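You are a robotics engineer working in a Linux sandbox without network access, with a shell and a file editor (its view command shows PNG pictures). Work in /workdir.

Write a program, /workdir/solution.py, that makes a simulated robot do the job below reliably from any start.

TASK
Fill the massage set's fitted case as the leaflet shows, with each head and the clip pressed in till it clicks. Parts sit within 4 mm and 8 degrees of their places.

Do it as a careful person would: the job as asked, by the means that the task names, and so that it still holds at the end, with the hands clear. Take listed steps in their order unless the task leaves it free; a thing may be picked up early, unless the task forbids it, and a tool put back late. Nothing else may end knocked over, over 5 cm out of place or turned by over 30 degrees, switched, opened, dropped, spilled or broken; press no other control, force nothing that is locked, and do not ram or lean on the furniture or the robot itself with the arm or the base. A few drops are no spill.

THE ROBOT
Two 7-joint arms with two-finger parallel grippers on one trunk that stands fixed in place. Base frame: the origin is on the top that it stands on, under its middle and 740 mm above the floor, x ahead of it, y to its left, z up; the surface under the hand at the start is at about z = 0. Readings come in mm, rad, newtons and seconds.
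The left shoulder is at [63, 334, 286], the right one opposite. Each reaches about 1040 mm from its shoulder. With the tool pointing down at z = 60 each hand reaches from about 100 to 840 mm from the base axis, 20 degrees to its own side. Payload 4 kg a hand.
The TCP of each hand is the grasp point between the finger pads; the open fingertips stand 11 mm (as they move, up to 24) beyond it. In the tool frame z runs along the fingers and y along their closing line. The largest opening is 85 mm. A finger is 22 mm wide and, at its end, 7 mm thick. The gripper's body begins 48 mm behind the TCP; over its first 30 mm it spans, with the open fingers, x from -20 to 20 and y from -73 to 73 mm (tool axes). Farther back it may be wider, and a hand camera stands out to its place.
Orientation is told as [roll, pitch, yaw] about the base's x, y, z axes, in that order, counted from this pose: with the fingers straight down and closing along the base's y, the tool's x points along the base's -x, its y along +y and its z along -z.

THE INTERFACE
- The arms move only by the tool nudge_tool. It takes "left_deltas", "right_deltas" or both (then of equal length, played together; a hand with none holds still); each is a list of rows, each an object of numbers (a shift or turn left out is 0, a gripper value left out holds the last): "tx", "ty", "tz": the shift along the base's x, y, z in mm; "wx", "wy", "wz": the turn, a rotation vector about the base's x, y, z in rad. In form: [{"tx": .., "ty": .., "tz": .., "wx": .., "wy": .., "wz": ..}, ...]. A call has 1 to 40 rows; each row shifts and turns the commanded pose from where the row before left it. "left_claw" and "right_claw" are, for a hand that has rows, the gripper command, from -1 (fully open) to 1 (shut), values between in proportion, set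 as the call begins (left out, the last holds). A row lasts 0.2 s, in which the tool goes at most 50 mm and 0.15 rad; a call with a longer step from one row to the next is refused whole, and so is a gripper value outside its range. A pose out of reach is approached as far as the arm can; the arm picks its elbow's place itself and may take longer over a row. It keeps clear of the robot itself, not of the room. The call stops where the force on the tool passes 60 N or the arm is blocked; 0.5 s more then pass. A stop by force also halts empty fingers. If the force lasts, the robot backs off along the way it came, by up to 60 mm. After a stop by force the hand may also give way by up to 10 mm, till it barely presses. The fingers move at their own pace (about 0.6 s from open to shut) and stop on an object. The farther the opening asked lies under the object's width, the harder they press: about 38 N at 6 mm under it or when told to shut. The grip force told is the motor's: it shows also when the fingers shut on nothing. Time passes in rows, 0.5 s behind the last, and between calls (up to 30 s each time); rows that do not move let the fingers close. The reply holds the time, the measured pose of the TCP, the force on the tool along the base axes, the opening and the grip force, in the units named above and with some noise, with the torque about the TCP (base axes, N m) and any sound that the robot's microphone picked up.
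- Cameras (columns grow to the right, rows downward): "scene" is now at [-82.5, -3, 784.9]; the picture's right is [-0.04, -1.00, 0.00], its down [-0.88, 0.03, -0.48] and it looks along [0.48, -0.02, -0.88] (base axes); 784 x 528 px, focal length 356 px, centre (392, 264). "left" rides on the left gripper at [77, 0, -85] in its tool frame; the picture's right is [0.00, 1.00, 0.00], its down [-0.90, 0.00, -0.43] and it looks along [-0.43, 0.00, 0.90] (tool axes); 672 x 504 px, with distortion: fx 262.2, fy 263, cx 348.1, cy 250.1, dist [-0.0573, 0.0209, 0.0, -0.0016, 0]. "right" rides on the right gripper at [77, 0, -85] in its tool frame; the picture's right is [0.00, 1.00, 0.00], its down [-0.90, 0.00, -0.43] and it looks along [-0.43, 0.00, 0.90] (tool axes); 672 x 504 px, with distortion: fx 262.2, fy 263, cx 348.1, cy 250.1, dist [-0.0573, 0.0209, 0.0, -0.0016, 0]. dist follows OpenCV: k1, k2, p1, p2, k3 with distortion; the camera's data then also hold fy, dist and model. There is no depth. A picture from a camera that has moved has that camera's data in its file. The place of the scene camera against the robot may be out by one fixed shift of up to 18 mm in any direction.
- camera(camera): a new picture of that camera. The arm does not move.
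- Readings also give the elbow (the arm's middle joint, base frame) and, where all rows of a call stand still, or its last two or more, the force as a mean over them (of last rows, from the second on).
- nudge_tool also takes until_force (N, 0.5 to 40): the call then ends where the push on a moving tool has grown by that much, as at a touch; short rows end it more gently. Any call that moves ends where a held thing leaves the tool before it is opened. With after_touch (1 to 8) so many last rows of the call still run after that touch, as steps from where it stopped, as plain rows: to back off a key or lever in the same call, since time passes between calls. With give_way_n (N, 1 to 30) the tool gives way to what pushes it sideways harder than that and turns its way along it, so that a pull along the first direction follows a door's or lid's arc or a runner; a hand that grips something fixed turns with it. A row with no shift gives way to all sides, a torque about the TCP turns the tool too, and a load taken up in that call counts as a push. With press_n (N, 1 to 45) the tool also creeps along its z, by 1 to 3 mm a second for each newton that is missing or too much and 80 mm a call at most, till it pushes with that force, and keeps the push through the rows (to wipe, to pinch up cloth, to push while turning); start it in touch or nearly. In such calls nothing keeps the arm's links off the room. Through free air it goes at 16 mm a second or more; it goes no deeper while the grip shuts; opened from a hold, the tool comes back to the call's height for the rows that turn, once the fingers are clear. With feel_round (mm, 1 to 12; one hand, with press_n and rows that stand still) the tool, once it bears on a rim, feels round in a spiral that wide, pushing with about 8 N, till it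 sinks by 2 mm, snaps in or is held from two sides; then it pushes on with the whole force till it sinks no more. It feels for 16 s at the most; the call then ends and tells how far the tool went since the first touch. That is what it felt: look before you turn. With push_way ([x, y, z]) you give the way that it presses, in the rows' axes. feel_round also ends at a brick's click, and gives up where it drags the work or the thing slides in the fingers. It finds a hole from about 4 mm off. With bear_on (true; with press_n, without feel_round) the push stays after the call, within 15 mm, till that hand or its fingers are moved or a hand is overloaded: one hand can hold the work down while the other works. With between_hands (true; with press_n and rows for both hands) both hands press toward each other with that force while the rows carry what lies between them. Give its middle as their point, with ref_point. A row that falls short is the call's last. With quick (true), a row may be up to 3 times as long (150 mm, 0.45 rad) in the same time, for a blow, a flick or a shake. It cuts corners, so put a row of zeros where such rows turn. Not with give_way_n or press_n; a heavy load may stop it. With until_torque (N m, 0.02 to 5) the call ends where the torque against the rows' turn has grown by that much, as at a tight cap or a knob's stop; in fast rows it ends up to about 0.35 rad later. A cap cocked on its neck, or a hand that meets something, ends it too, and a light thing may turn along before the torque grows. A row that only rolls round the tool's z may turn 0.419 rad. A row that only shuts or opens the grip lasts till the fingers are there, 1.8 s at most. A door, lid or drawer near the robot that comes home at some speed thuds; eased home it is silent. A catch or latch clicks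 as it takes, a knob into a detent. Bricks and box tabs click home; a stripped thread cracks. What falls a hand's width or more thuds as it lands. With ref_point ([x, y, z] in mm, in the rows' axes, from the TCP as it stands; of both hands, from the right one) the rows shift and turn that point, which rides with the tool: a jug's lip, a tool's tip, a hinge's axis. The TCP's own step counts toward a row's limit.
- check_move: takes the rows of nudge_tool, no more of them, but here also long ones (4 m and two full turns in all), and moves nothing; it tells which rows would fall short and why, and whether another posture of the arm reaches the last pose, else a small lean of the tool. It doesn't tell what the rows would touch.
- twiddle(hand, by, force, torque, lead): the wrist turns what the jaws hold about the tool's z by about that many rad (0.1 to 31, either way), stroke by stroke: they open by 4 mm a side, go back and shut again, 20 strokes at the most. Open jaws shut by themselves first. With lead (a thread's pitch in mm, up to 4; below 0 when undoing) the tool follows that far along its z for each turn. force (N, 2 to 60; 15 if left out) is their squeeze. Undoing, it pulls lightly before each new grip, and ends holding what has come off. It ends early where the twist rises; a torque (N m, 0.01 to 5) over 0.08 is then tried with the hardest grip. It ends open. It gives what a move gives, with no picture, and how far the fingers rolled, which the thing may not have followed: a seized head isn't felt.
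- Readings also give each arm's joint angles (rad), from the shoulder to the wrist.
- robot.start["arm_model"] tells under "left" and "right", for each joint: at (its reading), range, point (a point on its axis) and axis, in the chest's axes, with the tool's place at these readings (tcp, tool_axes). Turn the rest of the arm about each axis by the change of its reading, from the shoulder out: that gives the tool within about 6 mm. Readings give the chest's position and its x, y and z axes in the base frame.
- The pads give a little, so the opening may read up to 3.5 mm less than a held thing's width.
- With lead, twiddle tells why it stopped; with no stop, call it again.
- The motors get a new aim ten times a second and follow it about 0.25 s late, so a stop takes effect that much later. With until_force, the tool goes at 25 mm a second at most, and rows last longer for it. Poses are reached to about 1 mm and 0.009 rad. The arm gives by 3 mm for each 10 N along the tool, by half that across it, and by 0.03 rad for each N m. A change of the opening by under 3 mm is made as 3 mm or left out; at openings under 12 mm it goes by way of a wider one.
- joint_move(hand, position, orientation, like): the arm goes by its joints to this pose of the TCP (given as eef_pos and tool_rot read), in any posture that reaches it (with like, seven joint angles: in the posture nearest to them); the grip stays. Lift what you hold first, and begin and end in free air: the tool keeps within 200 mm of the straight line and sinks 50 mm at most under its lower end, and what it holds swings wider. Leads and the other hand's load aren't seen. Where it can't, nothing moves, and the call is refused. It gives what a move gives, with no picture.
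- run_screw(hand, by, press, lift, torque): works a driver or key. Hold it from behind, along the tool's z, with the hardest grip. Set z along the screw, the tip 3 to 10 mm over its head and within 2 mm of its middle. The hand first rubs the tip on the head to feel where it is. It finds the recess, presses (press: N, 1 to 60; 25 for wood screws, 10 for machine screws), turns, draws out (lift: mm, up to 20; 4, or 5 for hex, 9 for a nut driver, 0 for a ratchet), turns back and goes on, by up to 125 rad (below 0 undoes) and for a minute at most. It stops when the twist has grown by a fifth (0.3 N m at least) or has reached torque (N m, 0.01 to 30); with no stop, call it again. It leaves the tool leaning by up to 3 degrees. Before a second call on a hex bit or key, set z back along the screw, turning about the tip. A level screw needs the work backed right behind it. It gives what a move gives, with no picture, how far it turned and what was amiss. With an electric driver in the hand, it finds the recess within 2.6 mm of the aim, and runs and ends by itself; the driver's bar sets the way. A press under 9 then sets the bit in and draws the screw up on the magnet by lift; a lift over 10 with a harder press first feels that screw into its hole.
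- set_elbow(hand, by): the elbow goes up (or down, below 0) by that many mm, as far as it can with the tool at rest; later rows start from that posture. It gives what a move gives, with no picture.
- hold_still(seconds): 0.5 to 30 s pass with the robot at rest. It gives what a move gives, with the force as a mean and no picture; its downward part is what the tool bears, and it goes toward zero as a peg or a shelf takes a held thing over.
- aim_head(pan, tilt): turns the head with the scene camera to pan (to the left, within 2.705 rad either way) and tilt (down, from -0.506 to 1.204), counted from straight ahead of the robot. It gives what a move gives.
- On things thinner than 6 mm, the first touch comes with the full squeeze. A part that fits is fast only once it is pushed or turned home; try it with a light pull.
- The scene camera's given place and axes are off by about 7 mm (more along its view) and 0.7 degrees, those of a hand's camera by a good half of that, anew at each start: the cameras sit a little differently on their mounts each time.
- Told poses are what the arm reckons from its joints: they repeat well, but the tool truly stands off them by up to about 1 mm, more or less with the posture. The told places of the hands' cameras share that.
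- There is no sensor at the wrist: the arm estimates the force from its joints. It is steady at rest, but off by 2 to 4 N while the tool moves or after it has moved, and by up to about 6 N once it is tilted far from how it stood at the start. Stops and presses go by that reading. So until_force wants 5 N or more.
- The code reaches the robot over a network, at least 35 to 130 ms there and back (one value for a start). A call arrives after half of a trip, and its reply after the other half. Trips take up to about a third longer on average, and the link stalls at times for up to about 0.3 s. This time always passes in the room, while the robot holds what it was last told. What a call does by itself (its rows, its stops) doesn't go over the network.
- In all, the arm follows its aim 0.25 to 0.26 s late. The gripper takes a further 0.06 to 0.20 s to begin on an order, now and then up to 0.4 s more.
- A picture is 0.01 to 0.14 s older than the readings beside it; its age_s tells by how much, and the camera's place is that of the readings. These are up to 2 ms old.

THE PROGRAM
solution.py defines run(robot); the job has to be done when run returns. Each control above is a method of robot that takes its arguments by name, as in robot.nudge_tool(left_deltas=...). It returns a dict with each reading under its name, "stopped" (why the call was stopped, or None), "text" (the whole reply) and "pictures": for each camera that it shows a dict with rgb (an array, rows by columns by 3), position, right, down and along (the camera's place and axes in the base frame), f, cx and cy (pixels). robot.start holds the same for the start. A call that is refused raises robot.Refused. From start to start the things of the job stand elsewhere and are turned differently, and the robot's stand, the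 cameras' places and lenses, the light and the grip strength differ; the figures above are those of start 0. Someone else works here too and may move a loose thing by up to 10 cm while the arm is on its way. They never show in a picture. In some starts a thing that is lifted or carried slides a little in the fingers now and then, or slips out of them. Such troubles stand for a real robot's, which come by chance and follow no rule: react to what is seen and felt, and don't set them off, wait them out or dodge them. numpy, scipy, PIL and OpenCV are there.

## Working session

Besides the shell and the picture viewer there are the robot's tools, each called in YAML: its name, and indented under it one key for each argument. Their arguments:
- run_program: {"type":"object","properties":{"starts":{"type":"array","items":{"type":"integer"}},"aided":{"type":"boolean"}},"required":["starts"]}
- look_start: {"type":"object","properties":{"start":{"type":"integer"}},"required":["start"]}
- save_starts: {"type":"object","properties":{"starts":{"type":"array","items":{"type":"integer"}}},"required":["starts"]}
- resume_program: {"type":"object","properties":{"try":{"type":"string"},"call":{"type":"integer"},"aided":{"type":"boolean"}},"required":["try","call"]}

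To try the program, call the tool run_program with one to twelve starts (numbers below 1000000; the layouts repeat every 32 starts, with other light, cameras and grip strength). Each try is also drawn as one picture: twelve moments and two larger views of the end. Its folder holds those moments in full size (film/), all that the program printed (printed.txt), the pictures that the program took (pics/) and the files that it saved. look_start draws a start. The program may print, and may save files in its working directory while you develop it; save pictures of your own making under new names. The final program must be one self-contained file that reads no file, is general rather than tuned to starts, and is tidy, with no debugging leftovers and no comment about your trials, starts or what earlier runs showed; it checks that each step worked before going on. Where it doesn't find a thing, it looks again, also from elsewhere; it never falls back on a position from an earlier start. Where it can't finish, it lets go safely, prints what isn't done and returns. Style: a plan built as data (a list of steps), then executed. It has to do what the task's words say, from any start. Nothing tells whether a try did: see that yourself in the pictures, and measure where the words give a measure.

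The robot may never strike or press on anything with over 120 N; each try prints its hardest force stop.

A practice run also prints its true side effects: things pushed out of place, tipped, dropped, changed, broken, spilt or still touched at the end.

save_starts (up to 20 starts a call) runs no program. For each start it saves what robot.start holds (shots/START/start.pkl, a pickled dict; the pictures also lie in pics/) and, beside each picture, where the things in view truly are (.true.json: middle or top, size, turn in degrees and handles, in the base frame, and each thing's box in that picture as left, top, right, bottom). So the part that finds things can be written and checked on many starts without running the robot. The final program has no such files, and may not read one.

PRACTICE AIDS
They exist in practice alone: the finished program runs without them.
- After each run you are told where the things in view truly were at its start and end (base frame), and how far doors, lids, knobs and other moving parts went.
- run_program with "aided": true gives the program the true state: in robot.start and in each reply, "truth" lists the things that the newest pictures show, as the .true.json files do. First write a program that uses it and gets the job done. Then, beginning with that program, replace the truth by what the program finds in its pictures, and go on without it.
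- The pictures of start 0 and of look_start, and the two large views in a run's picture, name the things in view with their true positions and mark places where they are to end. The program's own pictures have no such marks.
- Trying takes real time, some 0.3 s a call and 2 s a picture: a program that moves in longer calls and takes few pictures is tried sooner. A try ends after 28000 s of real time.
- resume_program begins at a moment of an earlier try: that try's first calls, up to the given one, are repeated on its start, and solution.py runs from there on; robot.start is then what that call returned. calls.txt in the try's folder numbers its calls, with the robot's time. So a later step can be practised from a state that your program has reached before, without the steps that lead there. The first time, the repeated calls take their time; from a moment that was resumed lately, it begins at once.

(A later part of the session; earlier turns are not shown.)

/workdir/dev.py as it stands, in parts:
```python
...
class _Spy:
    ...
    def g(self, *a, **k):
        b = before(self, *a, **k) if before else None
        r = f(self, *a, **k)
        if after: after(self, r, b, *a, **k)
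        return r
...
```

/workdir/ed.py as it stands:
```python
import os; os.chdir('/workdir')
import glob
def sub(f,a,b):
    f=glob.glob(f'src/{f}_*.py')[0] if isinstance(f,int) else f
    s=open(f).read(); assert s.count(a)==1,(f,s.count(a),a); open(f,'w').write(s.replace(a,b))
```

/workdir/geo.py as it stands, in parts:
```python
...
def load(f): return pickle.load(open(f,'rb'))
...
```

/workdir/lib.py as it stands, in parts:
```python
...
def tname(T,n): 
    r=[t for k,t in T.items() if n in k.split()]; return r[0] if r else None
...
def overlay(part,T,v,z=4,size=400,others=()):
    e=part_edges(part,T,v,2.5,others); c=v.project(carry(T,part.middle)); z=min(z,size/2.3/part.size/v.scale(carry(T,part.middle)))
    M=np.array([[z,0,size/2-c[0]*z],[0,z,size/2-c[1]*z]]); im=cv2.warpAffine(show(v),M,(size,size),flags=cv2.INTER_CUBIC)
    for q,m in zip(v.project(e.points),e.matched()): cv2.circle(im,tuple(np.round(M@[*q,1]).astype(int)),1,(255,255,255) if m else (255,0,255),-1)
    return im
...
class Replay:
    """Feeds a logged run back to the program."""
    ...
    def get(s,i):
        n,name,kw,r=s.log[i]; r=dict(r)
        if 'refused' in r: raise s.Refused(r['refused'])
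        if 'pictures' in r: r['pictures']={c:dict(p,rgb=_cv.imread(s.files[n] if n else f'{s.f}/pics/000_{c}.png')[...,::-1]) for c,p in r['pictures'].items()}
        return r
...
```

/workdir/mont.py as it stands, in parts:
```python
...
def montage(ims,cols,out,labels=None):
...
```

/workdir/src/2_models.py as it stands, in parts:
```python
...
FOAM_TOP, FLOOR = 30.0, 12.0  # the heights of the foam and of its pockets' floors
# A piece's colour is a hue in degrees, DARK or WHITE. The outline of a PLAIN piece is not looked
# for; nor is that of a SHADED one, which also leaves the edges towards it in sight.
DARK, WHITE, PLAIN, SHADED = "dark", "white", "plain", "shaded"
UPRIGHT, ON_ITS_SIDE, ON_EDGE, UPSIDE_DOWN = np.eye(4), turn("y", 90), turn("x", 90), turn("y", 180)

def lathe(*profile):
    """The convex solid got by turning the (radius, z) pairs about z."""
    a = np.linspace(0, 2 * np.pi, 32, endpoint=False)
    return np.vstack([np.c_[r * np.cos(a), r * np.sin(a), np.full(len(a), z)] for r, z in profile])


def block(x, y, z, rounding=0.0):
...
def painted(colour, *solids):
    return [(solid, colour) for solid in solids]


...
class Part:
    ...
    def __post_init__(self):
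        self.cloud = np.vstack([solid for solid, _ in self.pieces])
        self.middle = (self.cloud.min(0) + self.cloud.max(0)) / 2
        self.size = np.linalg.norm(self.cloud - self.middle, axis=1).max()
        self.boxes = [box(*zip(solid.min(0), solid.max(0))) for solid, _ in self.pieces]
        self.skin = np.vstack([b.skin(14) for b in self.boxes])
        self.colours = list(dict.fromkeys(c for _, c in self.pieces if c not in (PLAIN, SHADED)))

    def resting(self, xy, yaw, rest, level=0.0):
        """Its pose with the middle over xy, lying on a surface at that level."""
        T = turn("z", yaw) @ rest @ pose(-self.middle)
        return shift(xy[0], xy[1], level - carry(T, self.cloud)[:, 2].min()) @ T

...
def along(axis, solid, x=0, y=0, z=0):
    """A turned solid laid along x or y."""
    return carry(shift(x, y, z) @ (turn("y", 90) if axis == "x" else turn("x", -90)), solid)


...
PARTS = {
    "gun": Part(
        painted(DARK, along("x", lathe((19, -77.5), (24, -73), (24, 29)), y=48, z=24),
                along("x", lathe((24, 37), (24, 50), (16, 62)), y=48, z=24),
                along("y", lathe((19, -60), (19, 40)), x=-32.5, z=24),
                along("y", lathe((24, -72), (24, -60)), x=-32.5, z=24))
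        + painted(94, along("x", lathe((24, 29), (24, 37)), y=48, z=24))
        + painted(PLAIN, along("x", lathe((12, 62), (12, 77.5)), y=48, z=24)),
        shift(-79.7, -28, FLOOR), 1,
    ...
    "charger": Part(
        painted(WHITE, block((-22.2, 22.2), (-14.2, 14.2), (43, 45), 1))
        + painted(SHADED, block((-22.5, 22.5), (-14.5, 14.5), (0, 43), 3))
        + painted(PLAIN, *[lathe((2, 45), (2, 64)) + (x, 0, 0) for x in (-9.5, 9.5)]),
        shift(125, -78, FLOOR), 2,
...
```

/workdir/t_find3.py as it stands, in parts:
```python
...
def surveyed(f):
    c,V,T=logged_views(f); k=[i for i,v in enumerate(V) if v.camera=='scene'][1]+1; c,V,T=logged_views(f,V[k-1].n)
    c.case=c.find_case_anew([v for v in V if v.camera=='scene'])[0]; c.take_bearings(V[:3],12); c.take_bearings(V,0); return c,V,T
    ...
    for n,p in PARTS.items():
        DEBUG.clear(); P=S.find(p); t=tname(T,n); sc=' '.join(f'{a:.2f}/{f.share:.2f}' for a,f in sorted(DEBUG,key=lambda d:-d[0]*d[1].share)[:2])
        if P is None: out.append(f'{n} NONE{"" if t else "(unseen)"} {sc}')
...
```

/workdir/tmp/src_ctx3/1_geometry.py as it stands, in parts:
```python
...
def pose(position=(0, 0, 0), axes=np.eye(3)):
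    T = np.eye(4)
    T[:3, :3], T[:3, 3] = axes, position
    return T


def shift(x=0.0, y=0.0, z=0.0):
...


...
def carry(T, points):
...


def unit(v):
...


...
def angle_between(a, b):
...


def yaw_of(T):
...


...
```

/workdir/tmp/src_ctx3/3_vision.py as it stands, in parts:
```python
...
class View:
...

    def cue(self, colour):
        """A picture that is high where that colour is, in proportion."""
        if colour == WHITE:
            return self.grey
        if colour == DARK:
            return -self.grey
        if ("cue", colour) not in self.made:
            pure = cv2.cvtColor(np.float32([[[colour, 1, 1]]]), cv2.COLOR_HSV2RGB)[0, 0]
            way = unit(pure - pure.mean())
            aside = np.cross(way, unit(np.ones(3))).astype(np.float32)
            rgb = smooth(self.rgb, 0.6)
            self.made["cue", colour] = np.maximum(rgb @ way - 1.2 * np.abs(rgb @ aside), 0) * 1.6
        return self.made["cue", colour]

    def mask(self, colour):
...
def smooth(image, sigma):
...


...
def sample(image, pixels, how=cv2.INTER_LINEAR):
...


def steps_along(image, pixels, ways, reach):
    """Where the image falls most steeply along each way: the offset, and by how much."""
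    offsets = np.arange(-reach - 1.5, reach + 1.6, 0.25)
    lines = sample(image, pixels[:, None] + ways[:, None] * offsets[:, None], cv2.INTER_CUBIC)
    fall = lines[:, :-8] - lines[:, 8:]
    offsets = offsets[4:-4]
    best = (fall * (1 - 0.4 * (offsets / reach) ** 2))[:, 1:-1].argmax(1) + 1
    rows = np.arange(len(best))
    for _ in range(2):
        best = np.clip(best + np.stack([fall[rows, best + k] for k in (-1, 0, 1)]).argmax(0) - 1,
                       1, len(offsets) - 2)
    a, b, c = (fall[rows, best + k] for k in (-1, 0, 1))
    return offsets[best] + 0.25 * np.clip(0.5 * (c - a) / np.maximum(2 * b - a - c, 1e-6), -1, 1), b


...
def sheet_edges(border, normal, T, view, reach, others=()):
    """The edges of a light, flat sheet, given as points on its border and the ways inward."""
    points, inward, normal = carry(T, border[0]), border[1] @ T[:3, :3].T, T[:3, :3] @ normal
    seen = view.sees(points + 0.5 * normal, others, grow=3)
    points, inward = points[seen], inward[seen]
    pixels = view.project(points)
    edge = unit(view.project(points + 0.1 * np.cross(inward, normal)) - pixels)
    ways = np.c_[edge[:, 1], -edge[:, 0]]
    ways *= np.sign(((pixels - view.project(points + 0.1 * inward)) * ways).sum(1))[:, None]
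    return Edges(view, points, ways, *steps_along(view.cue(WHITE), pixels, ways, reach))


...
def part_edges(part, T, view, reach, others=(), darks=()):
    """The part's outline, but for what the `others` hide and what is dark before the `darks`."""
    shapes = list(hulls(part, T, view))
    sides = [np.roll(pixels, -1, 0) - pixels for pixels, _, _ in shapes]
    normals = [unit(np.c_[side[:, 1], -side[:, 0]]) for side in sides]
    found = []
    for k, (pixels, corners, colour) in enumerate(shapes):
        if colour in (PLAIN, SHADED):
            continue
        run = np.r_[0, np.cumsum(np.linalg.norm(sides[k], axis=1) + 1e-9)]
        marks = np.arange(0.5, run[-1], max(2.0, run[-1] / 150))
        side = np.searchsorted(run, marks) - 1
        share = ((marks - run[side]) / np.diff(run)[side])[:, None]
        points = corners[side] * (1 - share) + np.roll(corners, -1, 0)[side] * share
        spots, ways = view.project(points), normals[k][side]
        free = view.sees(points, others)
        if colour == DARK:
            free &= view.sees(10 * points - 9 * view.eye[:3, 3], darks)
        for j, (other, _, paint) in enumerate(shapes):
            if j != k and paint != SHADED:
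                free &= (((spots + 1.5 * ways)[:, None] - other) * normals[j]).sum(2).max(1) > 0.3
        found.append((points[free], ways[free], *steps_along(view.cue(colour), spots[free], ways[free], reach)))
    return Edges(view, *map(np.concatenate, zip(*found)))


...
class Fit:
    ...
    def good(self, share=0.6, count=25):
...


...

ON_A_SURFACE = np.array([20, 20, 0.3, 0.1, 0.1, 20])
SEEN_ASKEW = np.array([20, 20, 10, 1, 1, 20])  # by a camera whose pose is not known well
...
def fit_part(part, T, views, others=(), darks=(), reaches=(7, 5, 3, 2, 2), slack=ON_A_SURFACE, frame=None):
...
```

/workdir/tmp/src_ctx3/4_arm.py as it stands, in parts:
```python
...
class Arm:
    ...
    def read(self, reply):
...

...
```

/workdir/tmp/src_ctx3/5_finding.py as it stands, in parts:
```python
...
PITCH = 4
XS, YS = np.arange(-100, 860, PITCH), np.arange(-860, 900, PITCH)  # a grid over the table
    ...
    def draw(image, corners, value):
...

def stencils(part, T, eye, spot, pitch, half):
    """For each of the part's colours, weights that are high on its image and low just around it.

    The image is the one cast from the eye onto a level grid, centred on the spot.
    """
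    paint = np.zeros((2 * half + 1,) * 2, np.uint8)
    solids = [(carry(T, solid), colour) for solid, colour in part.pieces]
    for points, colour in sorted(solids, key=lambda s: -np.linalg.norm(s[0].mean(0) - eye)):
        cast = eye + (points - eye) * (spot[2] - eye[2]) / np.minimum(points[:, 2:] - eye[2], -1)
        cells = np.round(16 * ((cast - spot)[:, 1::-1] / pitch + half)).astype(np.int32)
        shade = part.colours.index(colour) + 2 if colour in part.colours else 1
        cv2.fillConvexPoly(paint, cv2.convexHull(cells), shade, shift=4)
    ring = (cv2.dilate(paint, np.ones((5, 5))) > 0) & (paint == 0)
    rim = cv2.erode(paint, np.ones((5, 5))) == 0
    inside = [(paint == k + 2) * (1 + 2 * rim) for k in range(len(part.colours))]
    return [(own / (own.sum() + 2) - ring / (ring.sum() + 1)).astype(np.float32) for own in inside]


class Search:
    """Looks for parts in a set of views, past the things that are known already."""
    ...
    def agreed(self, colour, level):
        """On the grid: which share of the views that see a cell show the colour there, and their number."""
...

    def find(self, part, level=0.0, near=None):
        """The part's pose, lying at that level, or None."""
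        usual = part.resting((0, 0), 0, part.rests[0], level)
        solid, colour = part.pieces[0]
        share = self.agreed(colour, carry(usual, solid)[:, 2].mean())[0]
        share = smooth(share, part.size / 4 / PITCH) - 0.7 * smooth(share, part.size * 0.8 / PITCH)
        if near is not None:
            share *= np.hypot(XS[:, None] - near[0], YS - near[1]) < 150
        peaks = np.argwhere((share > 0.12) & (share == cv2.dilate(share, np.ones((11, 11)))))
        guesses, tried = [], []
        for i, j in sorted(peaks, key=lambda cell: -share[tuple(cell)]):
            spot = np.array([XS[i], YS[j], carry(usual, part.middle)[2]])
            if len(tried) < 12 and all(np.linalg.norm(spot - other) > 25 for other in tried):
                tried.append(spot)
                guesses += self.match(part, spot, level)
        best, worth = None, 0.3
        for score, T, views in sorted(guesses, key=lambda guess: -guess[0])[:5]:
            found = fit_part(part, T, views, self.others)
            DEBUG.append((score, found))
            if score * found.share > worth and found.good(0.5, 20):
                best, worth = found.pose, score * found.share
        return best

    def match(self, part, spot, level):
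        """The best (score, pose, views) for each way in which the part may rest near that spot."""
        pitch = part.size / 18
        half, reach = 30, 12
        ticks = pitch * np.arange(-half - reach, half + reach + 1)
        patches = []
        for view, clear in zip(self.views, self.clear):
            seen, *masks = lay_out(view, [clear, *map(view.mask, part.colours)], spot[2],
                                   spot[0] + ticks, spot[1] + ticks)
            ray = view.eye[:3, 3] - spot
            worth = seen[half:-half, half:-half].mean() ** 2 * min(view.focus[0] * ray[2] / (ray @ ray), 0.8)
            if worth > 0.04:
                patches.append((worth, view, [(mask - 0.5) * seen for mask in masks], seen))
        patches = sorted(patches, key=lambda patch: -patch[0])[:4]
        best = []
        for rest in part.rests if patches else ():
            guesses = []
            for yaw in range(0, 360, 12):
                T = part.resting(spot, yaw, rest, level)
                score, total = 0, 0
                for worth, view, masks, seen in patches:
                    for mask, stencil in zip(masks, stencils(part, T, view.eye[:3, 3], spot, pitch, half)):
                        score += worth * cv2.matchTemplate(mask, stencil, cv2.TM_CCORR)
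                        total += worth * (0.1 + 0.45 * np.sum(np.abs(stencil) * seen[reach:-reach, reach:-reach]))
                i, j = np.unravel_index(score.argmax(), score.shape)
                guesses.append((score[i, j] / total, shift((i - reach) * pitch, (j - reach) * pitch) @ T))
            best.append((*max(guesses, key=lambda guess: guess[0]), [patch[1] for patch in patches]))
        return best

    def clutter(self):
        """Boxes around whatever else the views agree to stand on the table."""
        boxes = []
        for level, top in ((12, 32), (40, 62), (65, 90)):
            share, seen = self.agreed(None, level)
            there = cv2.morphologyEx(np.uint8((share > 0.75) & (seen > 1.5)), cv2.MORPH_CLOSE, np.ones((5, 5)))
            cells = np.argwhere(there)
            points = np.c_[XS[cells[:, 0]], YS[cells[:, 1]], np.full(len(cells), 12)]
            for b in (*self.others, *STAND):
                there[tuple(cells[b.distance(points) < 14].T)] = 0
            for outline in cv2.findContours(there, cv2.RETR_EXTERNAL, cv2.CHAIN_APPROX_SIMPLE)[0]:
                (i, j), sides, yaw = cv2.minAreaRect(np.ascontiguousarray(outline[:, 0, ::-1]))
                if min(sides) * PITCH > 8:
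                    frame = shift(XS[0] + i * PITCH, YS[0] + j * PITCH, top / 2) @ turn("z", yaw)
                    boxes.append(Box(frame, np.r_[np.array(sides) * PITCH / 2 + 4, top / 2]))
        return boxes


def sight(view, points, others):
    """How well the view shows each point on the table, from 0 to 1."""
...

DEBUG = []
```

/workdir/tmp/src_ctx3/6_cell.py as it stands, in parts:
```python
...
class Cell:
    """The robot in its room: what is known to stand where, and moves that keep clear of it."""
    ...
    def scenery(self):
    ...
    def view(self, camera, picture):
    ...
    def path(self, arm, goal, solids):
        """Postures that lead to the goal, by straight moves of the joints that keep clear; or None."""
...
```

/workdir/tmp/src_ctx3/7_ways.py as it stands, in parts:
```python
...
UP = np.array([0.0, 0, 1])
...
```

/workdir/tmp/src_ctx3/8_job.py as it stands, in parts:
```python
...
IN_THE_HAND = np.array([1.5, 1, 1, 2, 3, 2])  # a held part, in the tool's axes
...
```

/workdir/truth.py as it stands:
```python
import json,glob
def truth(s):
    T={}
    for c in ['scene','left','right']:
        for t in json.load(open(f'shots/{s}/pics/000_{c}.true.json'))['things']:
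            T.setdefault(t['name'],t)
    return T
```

View /workdir/tmp/a.png

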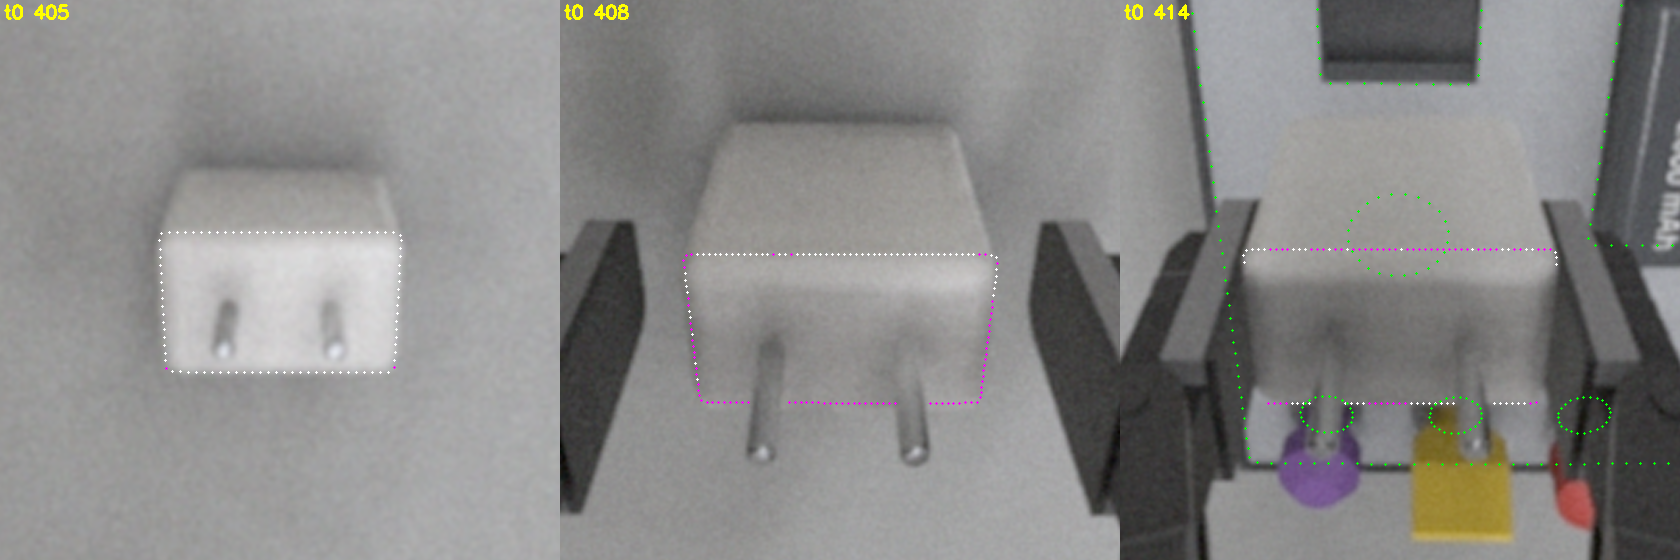

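```bash
cd /workdir && python - <<'E'
from ed import sub
sub(2,'''# A piece's colour is a hue in degrees, DARK or WHITE. The outline of a PLAIN piece is not looked
# for; nor is that of a SHADED one, which also leaves the edges towards it in sight.
DARK, WHITE, PLAIN, SHADED = "dark", "white", "plain", "shaded"
''','''# A piece's colour is a hue in degrees, DARK or WHITE. A METAL piece shows only by its outline,
# and a PLAIN one is not looked for.
DARK, WHITE, METAL, PLAIN = "dark", "white", "metal", "plain"
''')
sub(2,'if c not in (PLAIN, SHADED)','if c not in (METAL, PLAIN)')
sub(2,'''painted(PLAIN, along("x", lathe((12, 62), (12, 77.5)), y=48, z=24))''','''painted(METAL, along("x", lathe((12, 62), (12, 77.5)), y=48, z=24))''')
sub(2,'''        painted(WHITE, block((-22.2, 22.2), (-14.2, 14.2), (43, 45), 1))
        + painted(SHADED, block((-22.5, 22.5), (-14.5, 14.5), (0, 43), 3))
        + painted(PLAIN, *[''','''        painted(WHITE, block((-22.5, 22.5), (-14.5, 14.5), (0, 45), 3))
        + painted(METAL, *[''')
sub(3,'''    def cue(self, colour):
        """A picture that is high where that colour is, in proportion."""
        if colour == WHITE:
            return self.grey
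        if colour == DARK:
            return -self.grey
        if ("cue", colour) not in self.made:
            pure = cv2.cvtColor(np.float32([[[colour, 1, 1]]]), cv2.COLOR_HSV2RGB)[0, 0]
            way = unit(pure - pure.mean())
            aside = np.cross(way, unit(np.ones(3))).astype(np.float32)
            rgb = smooth(self.rgb, 0.6)
            self.made["cue", colour] = np.maximum(rgb @ way - 1.2 * np.abs(rgb @ aside), 0) * 1.6
        return self.made["cue", colour]
''','''    def cues(self, colour):
        """Pictures of which at least one falls at the edge of a thing of that colour."""
        if colour == DARK:
            return [-self.grey]
        if colour == METAL:
            return [self.grey, -self.grey]
        if ("cues", colour) not in self.made:
            rgb = smooth(self.rgb, 0.6)
            if colour == WHITE:  # it may be shaded, but it is always warmer than the foam
                cues = [self.grey, -self.grey, 1.5 * smooth(rgb[..., 0] - rgb[..., 2], 0.8)]
            else:
                pure = cv2.cvtColor(np.float32([[[colour, 1, 1]]]), cv2.COLOR_HSV2RGB)[0, 0]
                way = unit(pure - pure.mean())
                aside = np.cross(way, unit(np.ones(3))).astype(np.float32)
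                cues = [np.maximum(rgb @ way - 1.2 * np.abs(rgb @ aside), 0) * 1.6]
            self.made["cues", colour] = cues
        return self.made["cues", colour]
''')
sub(3,'''def steps_along(image, pixels, ways, reach):
    """Where the image falls most steeply along each way: the offset, and by how much."""
    offsets = np.arange(-reach - 1.5, reach + 1.6, 0.25)
    lines = sample(image, pixels[:, None] + ways[:, None] * offsets[:, None], cv2.INTER_CUBIC)
    fall = lines[:, :-8] - lines[:, 8:]
''','''def steps_along(images, pixels, ways, reach):
    """Where one of the images falls most steeply along each way: the offset, and by how much."""
    offsets = np.arange(-reach - 1.5, reach + 1.6, 0.25)
    spots = pixels[:, None] + ways[:, None] * offsets[:, None]
    lines = np.array([sample(image, spots, cv2.INTER_CUBIC) for image in images])
    fall = (lines[..., :-8] - lines[..., 8:]).max(0)
''')
sub(3,'steps_along(view.cue(WHITE), pixels','steps_along([view.grey], pixels')
sub(3,'''        if colour in (PLAIN, SHADED):
            continue''','''        if colour == PLAIN:
            continue''')
sub(3,'''        for j, (other, _, paint) in enumerate(shapes):
            if j != k and paint != SHADED:
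''','''        for j, (other, _, _) in enumerate(shapes):
            if j != k:
''')
sub(3,'view.cue(colour), spots','view.cues(colour), spots')
sub(5,'''def stencils(part''','''def showing(points, colour):
    """The corners of that portion of a piece that shows its colour: white is bright only on top."""
    return points[points[:, 2] > points[:, 2].max() - 2] if colour == WHITE else points


def stencils(part''')
sub(5,'''        cast = eye + (points - eye) * (spot[2] - eye[2]) / np.minimum(points[:, 2:] - eye[2], -1)
        cells = np.round(16 * ((cast - spot)[:, 1::-1] / pitch + half)).astype(np.int32)
        shade = part.colours.index(colour) + 2 if colour in part.colours else 1
        cv2.fillConvexPoly(paint, cv2.convexHull(cells), shade, shift=4)
''','''        if colour not in part.colours or colour == WHITE:
            draw(points, 1)
        if colour in part.colours:
            draw(showing(points, colour), part.colours.index(colour) + 2)
''')
sub(5,'''    paint = np.zeros((2 * half + 1,) * 2, np.uint8)
''','''    def draw(points, shade):
        cast = eye + (points - eye) * (spot[2] - eye[2]) / np.minimum(points[:, 2:] - eye[2], -1)
        cells = np.round(16 * ((cast - spot)[:, 1::-1] / pitch + half)).astype(np.int32)
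        cv2.fillConvexPoly(paint, cv2.convexHull(cells), shade, shift=4)

    paint = np.zeros((2 * half + 1,) * 2, np.uint8)
''')
# ---- Search
a=open('src/5_finding.py').read()
old=a[a.index('    def find(self, part'):a.index('    def clutter(self)')]
new='''    def find(self, part, rests, level=0.0, measure=None):
        """The part's likeliest pose, lying at that level in one of those ways, as (worth, pose); or None."""
        usual = part.resting((0, 0), 0, rests[0], level)
        solid, colour = part.pieces[0]
        share = self.agreed(colour, showing(carry(usual, solid), colour)[:, 2].mean())[0]
        share = smooth(share, part.size / 4 / PITCH) - 0.7 * smooth(share, part.size * 0.8 / PITCH)
        peaks = np.argwhere((share > 0.12) & (share == cv2.dilate(share, np.ones((11, 11)))))
        guesses, tried = [], []
        for i, j in sorted(peaks, key=lambda cell: -share[tuple(cell)]):
            spot = np.array([XS[i], YS[j], carry(usual, part.middle)[2]])
            if len(tried) < 12 and all(np.linalg.norm(spot - other) > 25 for other in tried):
                tried.append(spot)
                guesses += self.match(part, rests, spot, level)
        best = None
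        for score, T, views in sorted(guesses, key=lambda guess: -guess[0])[:5]:
            found = (measure or partial(fit_part, others=self.others))(part, T, views, reaches=FROM_AFAR)
            DEBUG.append((score, found))
            if score * found.share > (best[0] if best else 0.3) and found.good(0.5, 20):
                best = score * found.share, found.pose
        return best

'''+old[old.index('    def match('):].replace('def match(self, part, spot','def match(self, part, rests, spot').replace('for rest in part.rests if','for rest in rests if').replace('in which the part may rest near','of resting near')
sub(5,old,new)
sub(3,'''ON_A_SURFACE = np''','''FROM_AFAR = (12, 10, 8, 6, 4, 3, 2, 2)  # how many pixels away an edge is looked for, round by round
ON_A_SURFACE = np''')
sub('t_find3.py','P=S.find(p); t','P=S.find(p,p.rests[:2]); P=P and P[1]; t')
E
cat > tmp/c2.py <<'E'
import sys; sys.path.insert(0,'/workdir')
from lib import *
R=Replay('015_start0'); rec=pickle.load(open(R.f+'/rec.pkl','rb')); c=Cell(R); ims=[]; p=PARTS['charger']
for i,(n,name,kw,r) in enumerate(R.log):
    if 'left_eef_pos' in r:
        for a in c.arms.values(): a.read(r)
    if n in(405,408,414):
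        (cam,pic),=R.get(i)['pictures'].items(); v=c.view(cam,pic); x=[x for x in rec if x[0]==n and x[2]=='charger'][0]; v.eye=x[4]; t=[t for t in r['truth'] if t['name']=='charger'][0]
        kw=dict(slack=IN_THE_HAND,frame=c.arms[cam].tool@shift(z=10)) if n==414 else {}
        T=x[3] if n<414 else p.resting(carry(x[3],p.middle)[:2],yaw_of(x[3]),UPRIGHT,t['foot_top_z'][0])
        f=fit_part(p,T,[v],**kw); print(n,f.share,f.count,carry(f.pose,p.middle)-t['centre'],angle_between(f.pose[:3,2],UP),yaw_of(f.pose),t); ims.append(overlay(p,f.pose,v,size=560))
montage(ims,3,'tmp/b.png')
E
python tmp/c2.py && python t_find3.py 015_start0 015_start3 015_start5 015_start6 015_start4 015_start7 | cut -c1-700
```

```text
405 1.0 102 [0.21 1.14 0.01] 0.02006741043456652 14.767647991896272 {'name': 'charger', 'centre': [513.0, -627.0, 32.0], 'size': [45.0, 29.0, 64.0], 'yaw': 15.0, 'tilt': 0, 'foot_top_z': [0.0, 64.0]}
408 0.7777777777777778 147 [-0.13  1.68 -0.02] 0.05303800075131584 13.957788665716684 {'name': 'charger', 'centre': [513.0, -627.0, 32.0], 'size': [45.0, 29.0, 64.0], 'yaw': 15.0, 'tilt': 0, 'foot_top_z': [0.0, 64.0]}
414 0.868421052631579 132 [0.08 1.41 0.58] 1.322745846247098 -179.5284733620506 {'name': 'charger', 'centre': [378.0, -223.0, 138.0], 'size': [45.0, 29.0, 64.0], 'yaw': 1.0, 'tilt': 0, 'foot_top_z': [106.0, 171.0]}
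015_start0 case [-0.07 -0.79] -0.46 {'scene': array([ 1.41, -2.29,  6.51, -2.52, 14.76, -1.29]), 'left': array([ 4.24,  4.74, -3.11,  1.11, -0.83, -4.98]), 'right': array([ 0.12, -1.39,  3.45, -1.96, -0.63, -4.69])}
24 s gun 0.6 0.73/0.84 0.40/0.29 | clip 1.1 0.65/0.82 0.65/0.82 | ball 0.8 0.69/0.96 0.35/0.35 | flat 1.8 0.82/0.90 0.32/0.24 | bullet 3.2 0.86/0.98 0.36/0.50 | fork 1.1 0.73/0.94 0.40/0.24 | cushion 1.0 0.84/0.96 0.37/0.29 | wedge 0.9 0.78/0.96 0.34/0.45 | dome 2.5 0.70/0.92 0.32/0.32 | battery 0.9 0.42/0.87 0.38/0.88 | charger 1.0 0.87/0.81 0.72/0.67 | bottle 1.0 0.60/0.87 0.44/0.37
015_start3 case [-0.47 -0.33] 0.37 {'scene': array([  7.67,  -1.91, -17.74,  -3.65,  -6.13,   1.2 ]), 'left': array([-1.54,  2.12, -6.98,  3.8 , -6.94,  0.51]), 'right': array([-2.89, -2.8 ,  6.35, -0.93, -3.24, -3.68])}
25 s gun 1.0 0.62/0.84 0.59/0.37 | clip 0.7 0.83/0.94 0.80/0.94 | ball 1.0 0.61/0.93 0.57/0.59 | flat 1.3 0.80/0.98 0.33/0.27 | bullet 1.9 0.74/1.00 0.47/0.64 | fork 1.3 0.78/0.96 0.32/0.30 | cushion 0.3 0.74/0.96 0.33/0.29 | wedge 0.7 0.78/0.97 0.34/0.37 | dome 2.4 0.68/0.94 0.27/0.28 | battery 0.2 0.56/0.99 0.53/1.00 | charger 2.1 0.73/0.87 0.93/0.48 | bottle 2.2 0.48/0.85 0.44/0.37
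015_start5 case [-0.   -0.56] 0.28 {'scene': array([-0.55, -3.33, -6.63, -4.78, -4.52,  0.11]), 'left': array([ 1.94, -0.85, -4.14,  0.26,  0.22, -5.84]), 'right': array([-0.38, -1.13, -2.46, -5.21, -1.06,  3.76])}
27 s gun 2.0 0.60/0.55 0.40/0.30 | clip 1.5 0.72/0.93 0.71/0.94 | ball 0.3 0.65/0.99 0.49/0.42 | flat 0.8 0.75/0.82 0.33/0.30 | bullet 1.3 0.79/0.99 0.44/0.61 | fork 0.9 0.73/0.98 0.34/0.36 | cushion 0.7 0.74/0.96 0.32/0.27 | wedge 1.5 0.57/0.99 0.30/0.62 | dome 0.6 0.68/0.96 0.42/0.37 | battery 0.6 0.55/0.92 0.53/0.92 | charger 0.6 0.79/0.84 0.66/0.59 | bottle 0.7 0.50/0.86 0.51/0.44
015_start6 case [-0.84  0.38] -0.5 {'scene': array([-11.59,  -1.55, -12.6 , -11.6 ,   7.92, -12.79]), 'left': array([ 1.67,  5.17, -6.13, -6.36,  4.71,  4.81]), 'right': array([-2.41,  4.36,  5.38,  0.01, -1.63, -3.57])}
25 s gun 1.5 0.73/0.85 0.51/0.31 | clip 1.9 0.83/0.91 0.66/0.91 | ball 1.6 0.62/0.97 0.56/0.71 | flat 1.5 0.78/0.91 0.34/0.24 | bullet 1.0 0.78/1.00 0.47/0.31 | fork 1.3 0.70/0.96 0.26/0.19 | cushion 1.0 0.76/1.00 0.35/0.38 | wedge 1.5 0.85/0.98 0.33/0.28 | dome 1.7 0.66/0.87 0.39/0.38 | battery 0.4 0.62/0.84 0.47/0.59 | charger 0.6 0.81/0.72 0.59/0.20 | bottle 1.5 0.52/0.95 0.51/0.31
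015_start4 case [ 0.31 -0.61] -0.03 {'scene': array([ -1.38,   4.13, -14.75,  -7.53,   9.5 , -10.29]), 'left': array([ 0.42, -1.25, -5.11,  0.44,  3.69,  5.08]), 'right': array([ 1.22,  4.66, -3.22, -4.14, -0.12, -4.34])}
25 s gun 0.9 0.76/0.87 0.62/0.30 | clip 1.4 0.79/0.95 0.72/0.95 | ball 0.7 0.61/1.00 0.57/0.61 | flat 1.2 0.82/0.98 0.28/0.50 | bullet 0.6 0.75/0.99 0.62/0.65 | fork 1.1 0.77/0.98 0.30/0.15 | cushion 1.2 0.78/0.96 0.34/0.35 | wedge 0.9 0.83/1.00 0.39/0.36 | dome 0.5 0.68/0.97 0.34/0.33 | battery 0.5 0.62/1.00 0.48/0.55 | charger 1.0 0.79/0.85 0.81/0.57 | bottle 0.8 0.55/0.92 0.68/0.43
015_start7 case [0.05 0.26] 0.06 {'scene': array([12.05, -8.32, -9.25, 10.34, -0.2 , -3.55]), 'left': array([-0.45, -1.6 , -1.93, -3.22, -3.91,  6.1 ]), 'right': array([-0.6 , -2.26,  1.39,  4.11,  5.34, -5.17])}
26 s gun 0.9 0.63/0.80 0.31/0.19 | clip 0.9 0.71/0.81 0.59/0.81 | ball 0.8 0.57/1.00 0.38/0.40 | flat 1.0 0.80/0.99 0.35/0.31 | bullet 0.5 0.78/0.99 0.40/0.47 | fork 1.1 0.82/0.99 0.37/0.39 | cushion 0.4 0.83/0.99 0.36/0.34 | wedge 1.3 0.76/0.98 0.35/0.34 | dome 0.4 0.74/0.96 0.35/0.31 | battery 0.6 0.59/1.00 0.59/1.00 | charger 0.8 0.74/0.88 0.65/0.39 | bottle 0.7 0.59/0.87 0.29/0.31
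```

```bash
cd /workdir && cat > tmp/h.py <<'E'
import sys; sys.path.insert(0,'/workdir')
from t_find3 import *
ims=[]
for f in sys.argv[1:]:
    c,V,T=surveyed(f); t=tname(T,'gun'); p=PARTS['gun']; S=Search(V,c.scenery()); P=S.find(p,p.rests)[1]
    for v in S.match(p,p.rests,carry(P,p.middle),0)[0][2]:
        ims.append(overlay(p,P,v,size=440)); g=fit_part(p,P,[v]); print(v.n,g.share,g.count,carry(g.pose,p.middle)-t['centre'],yaw_of(g.pose)-t['yaw'])
    print(carry(P,p.middle)-t['centre'],yaw_of(P)-t['yaw'])
montage(ims,4,'tmp/a.png')
E
python tmp/h.py 015_start5 015_start3
```

```text
4 0.7342342342342343 163 [-0.37 -0.53 -0.01] -0.19698381983533864
17 0.672566371681416 152 [-0.37  0.11  0.02] -0.24578608110469702
13 0.5258964143426295 132 [ 0.99 -1.04  0.03] -0.32353618045364385
8 0.5587044534412956 138 [-0.39 -0.82  0.01] -0.1744649087062129
[ 1.57 -1.22  0.02] -0.341557757683546
29 0.9230769230769231 216 [-0.47 -0.82  0.14] -0.3640431499319625
23 0.7679324894514767 182 [-2.03 -0.83  0.16] -0.3258161204798071
33 0.7704918032786885 188 [-1.88 -0.83  0.18] -0.34556193919079803
0 0.9305555555555556 201 [-1.78  1.83  0.13] -0.5846784246567793
[-0.69 -0.73  0.18] -0.33212254486065973
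```

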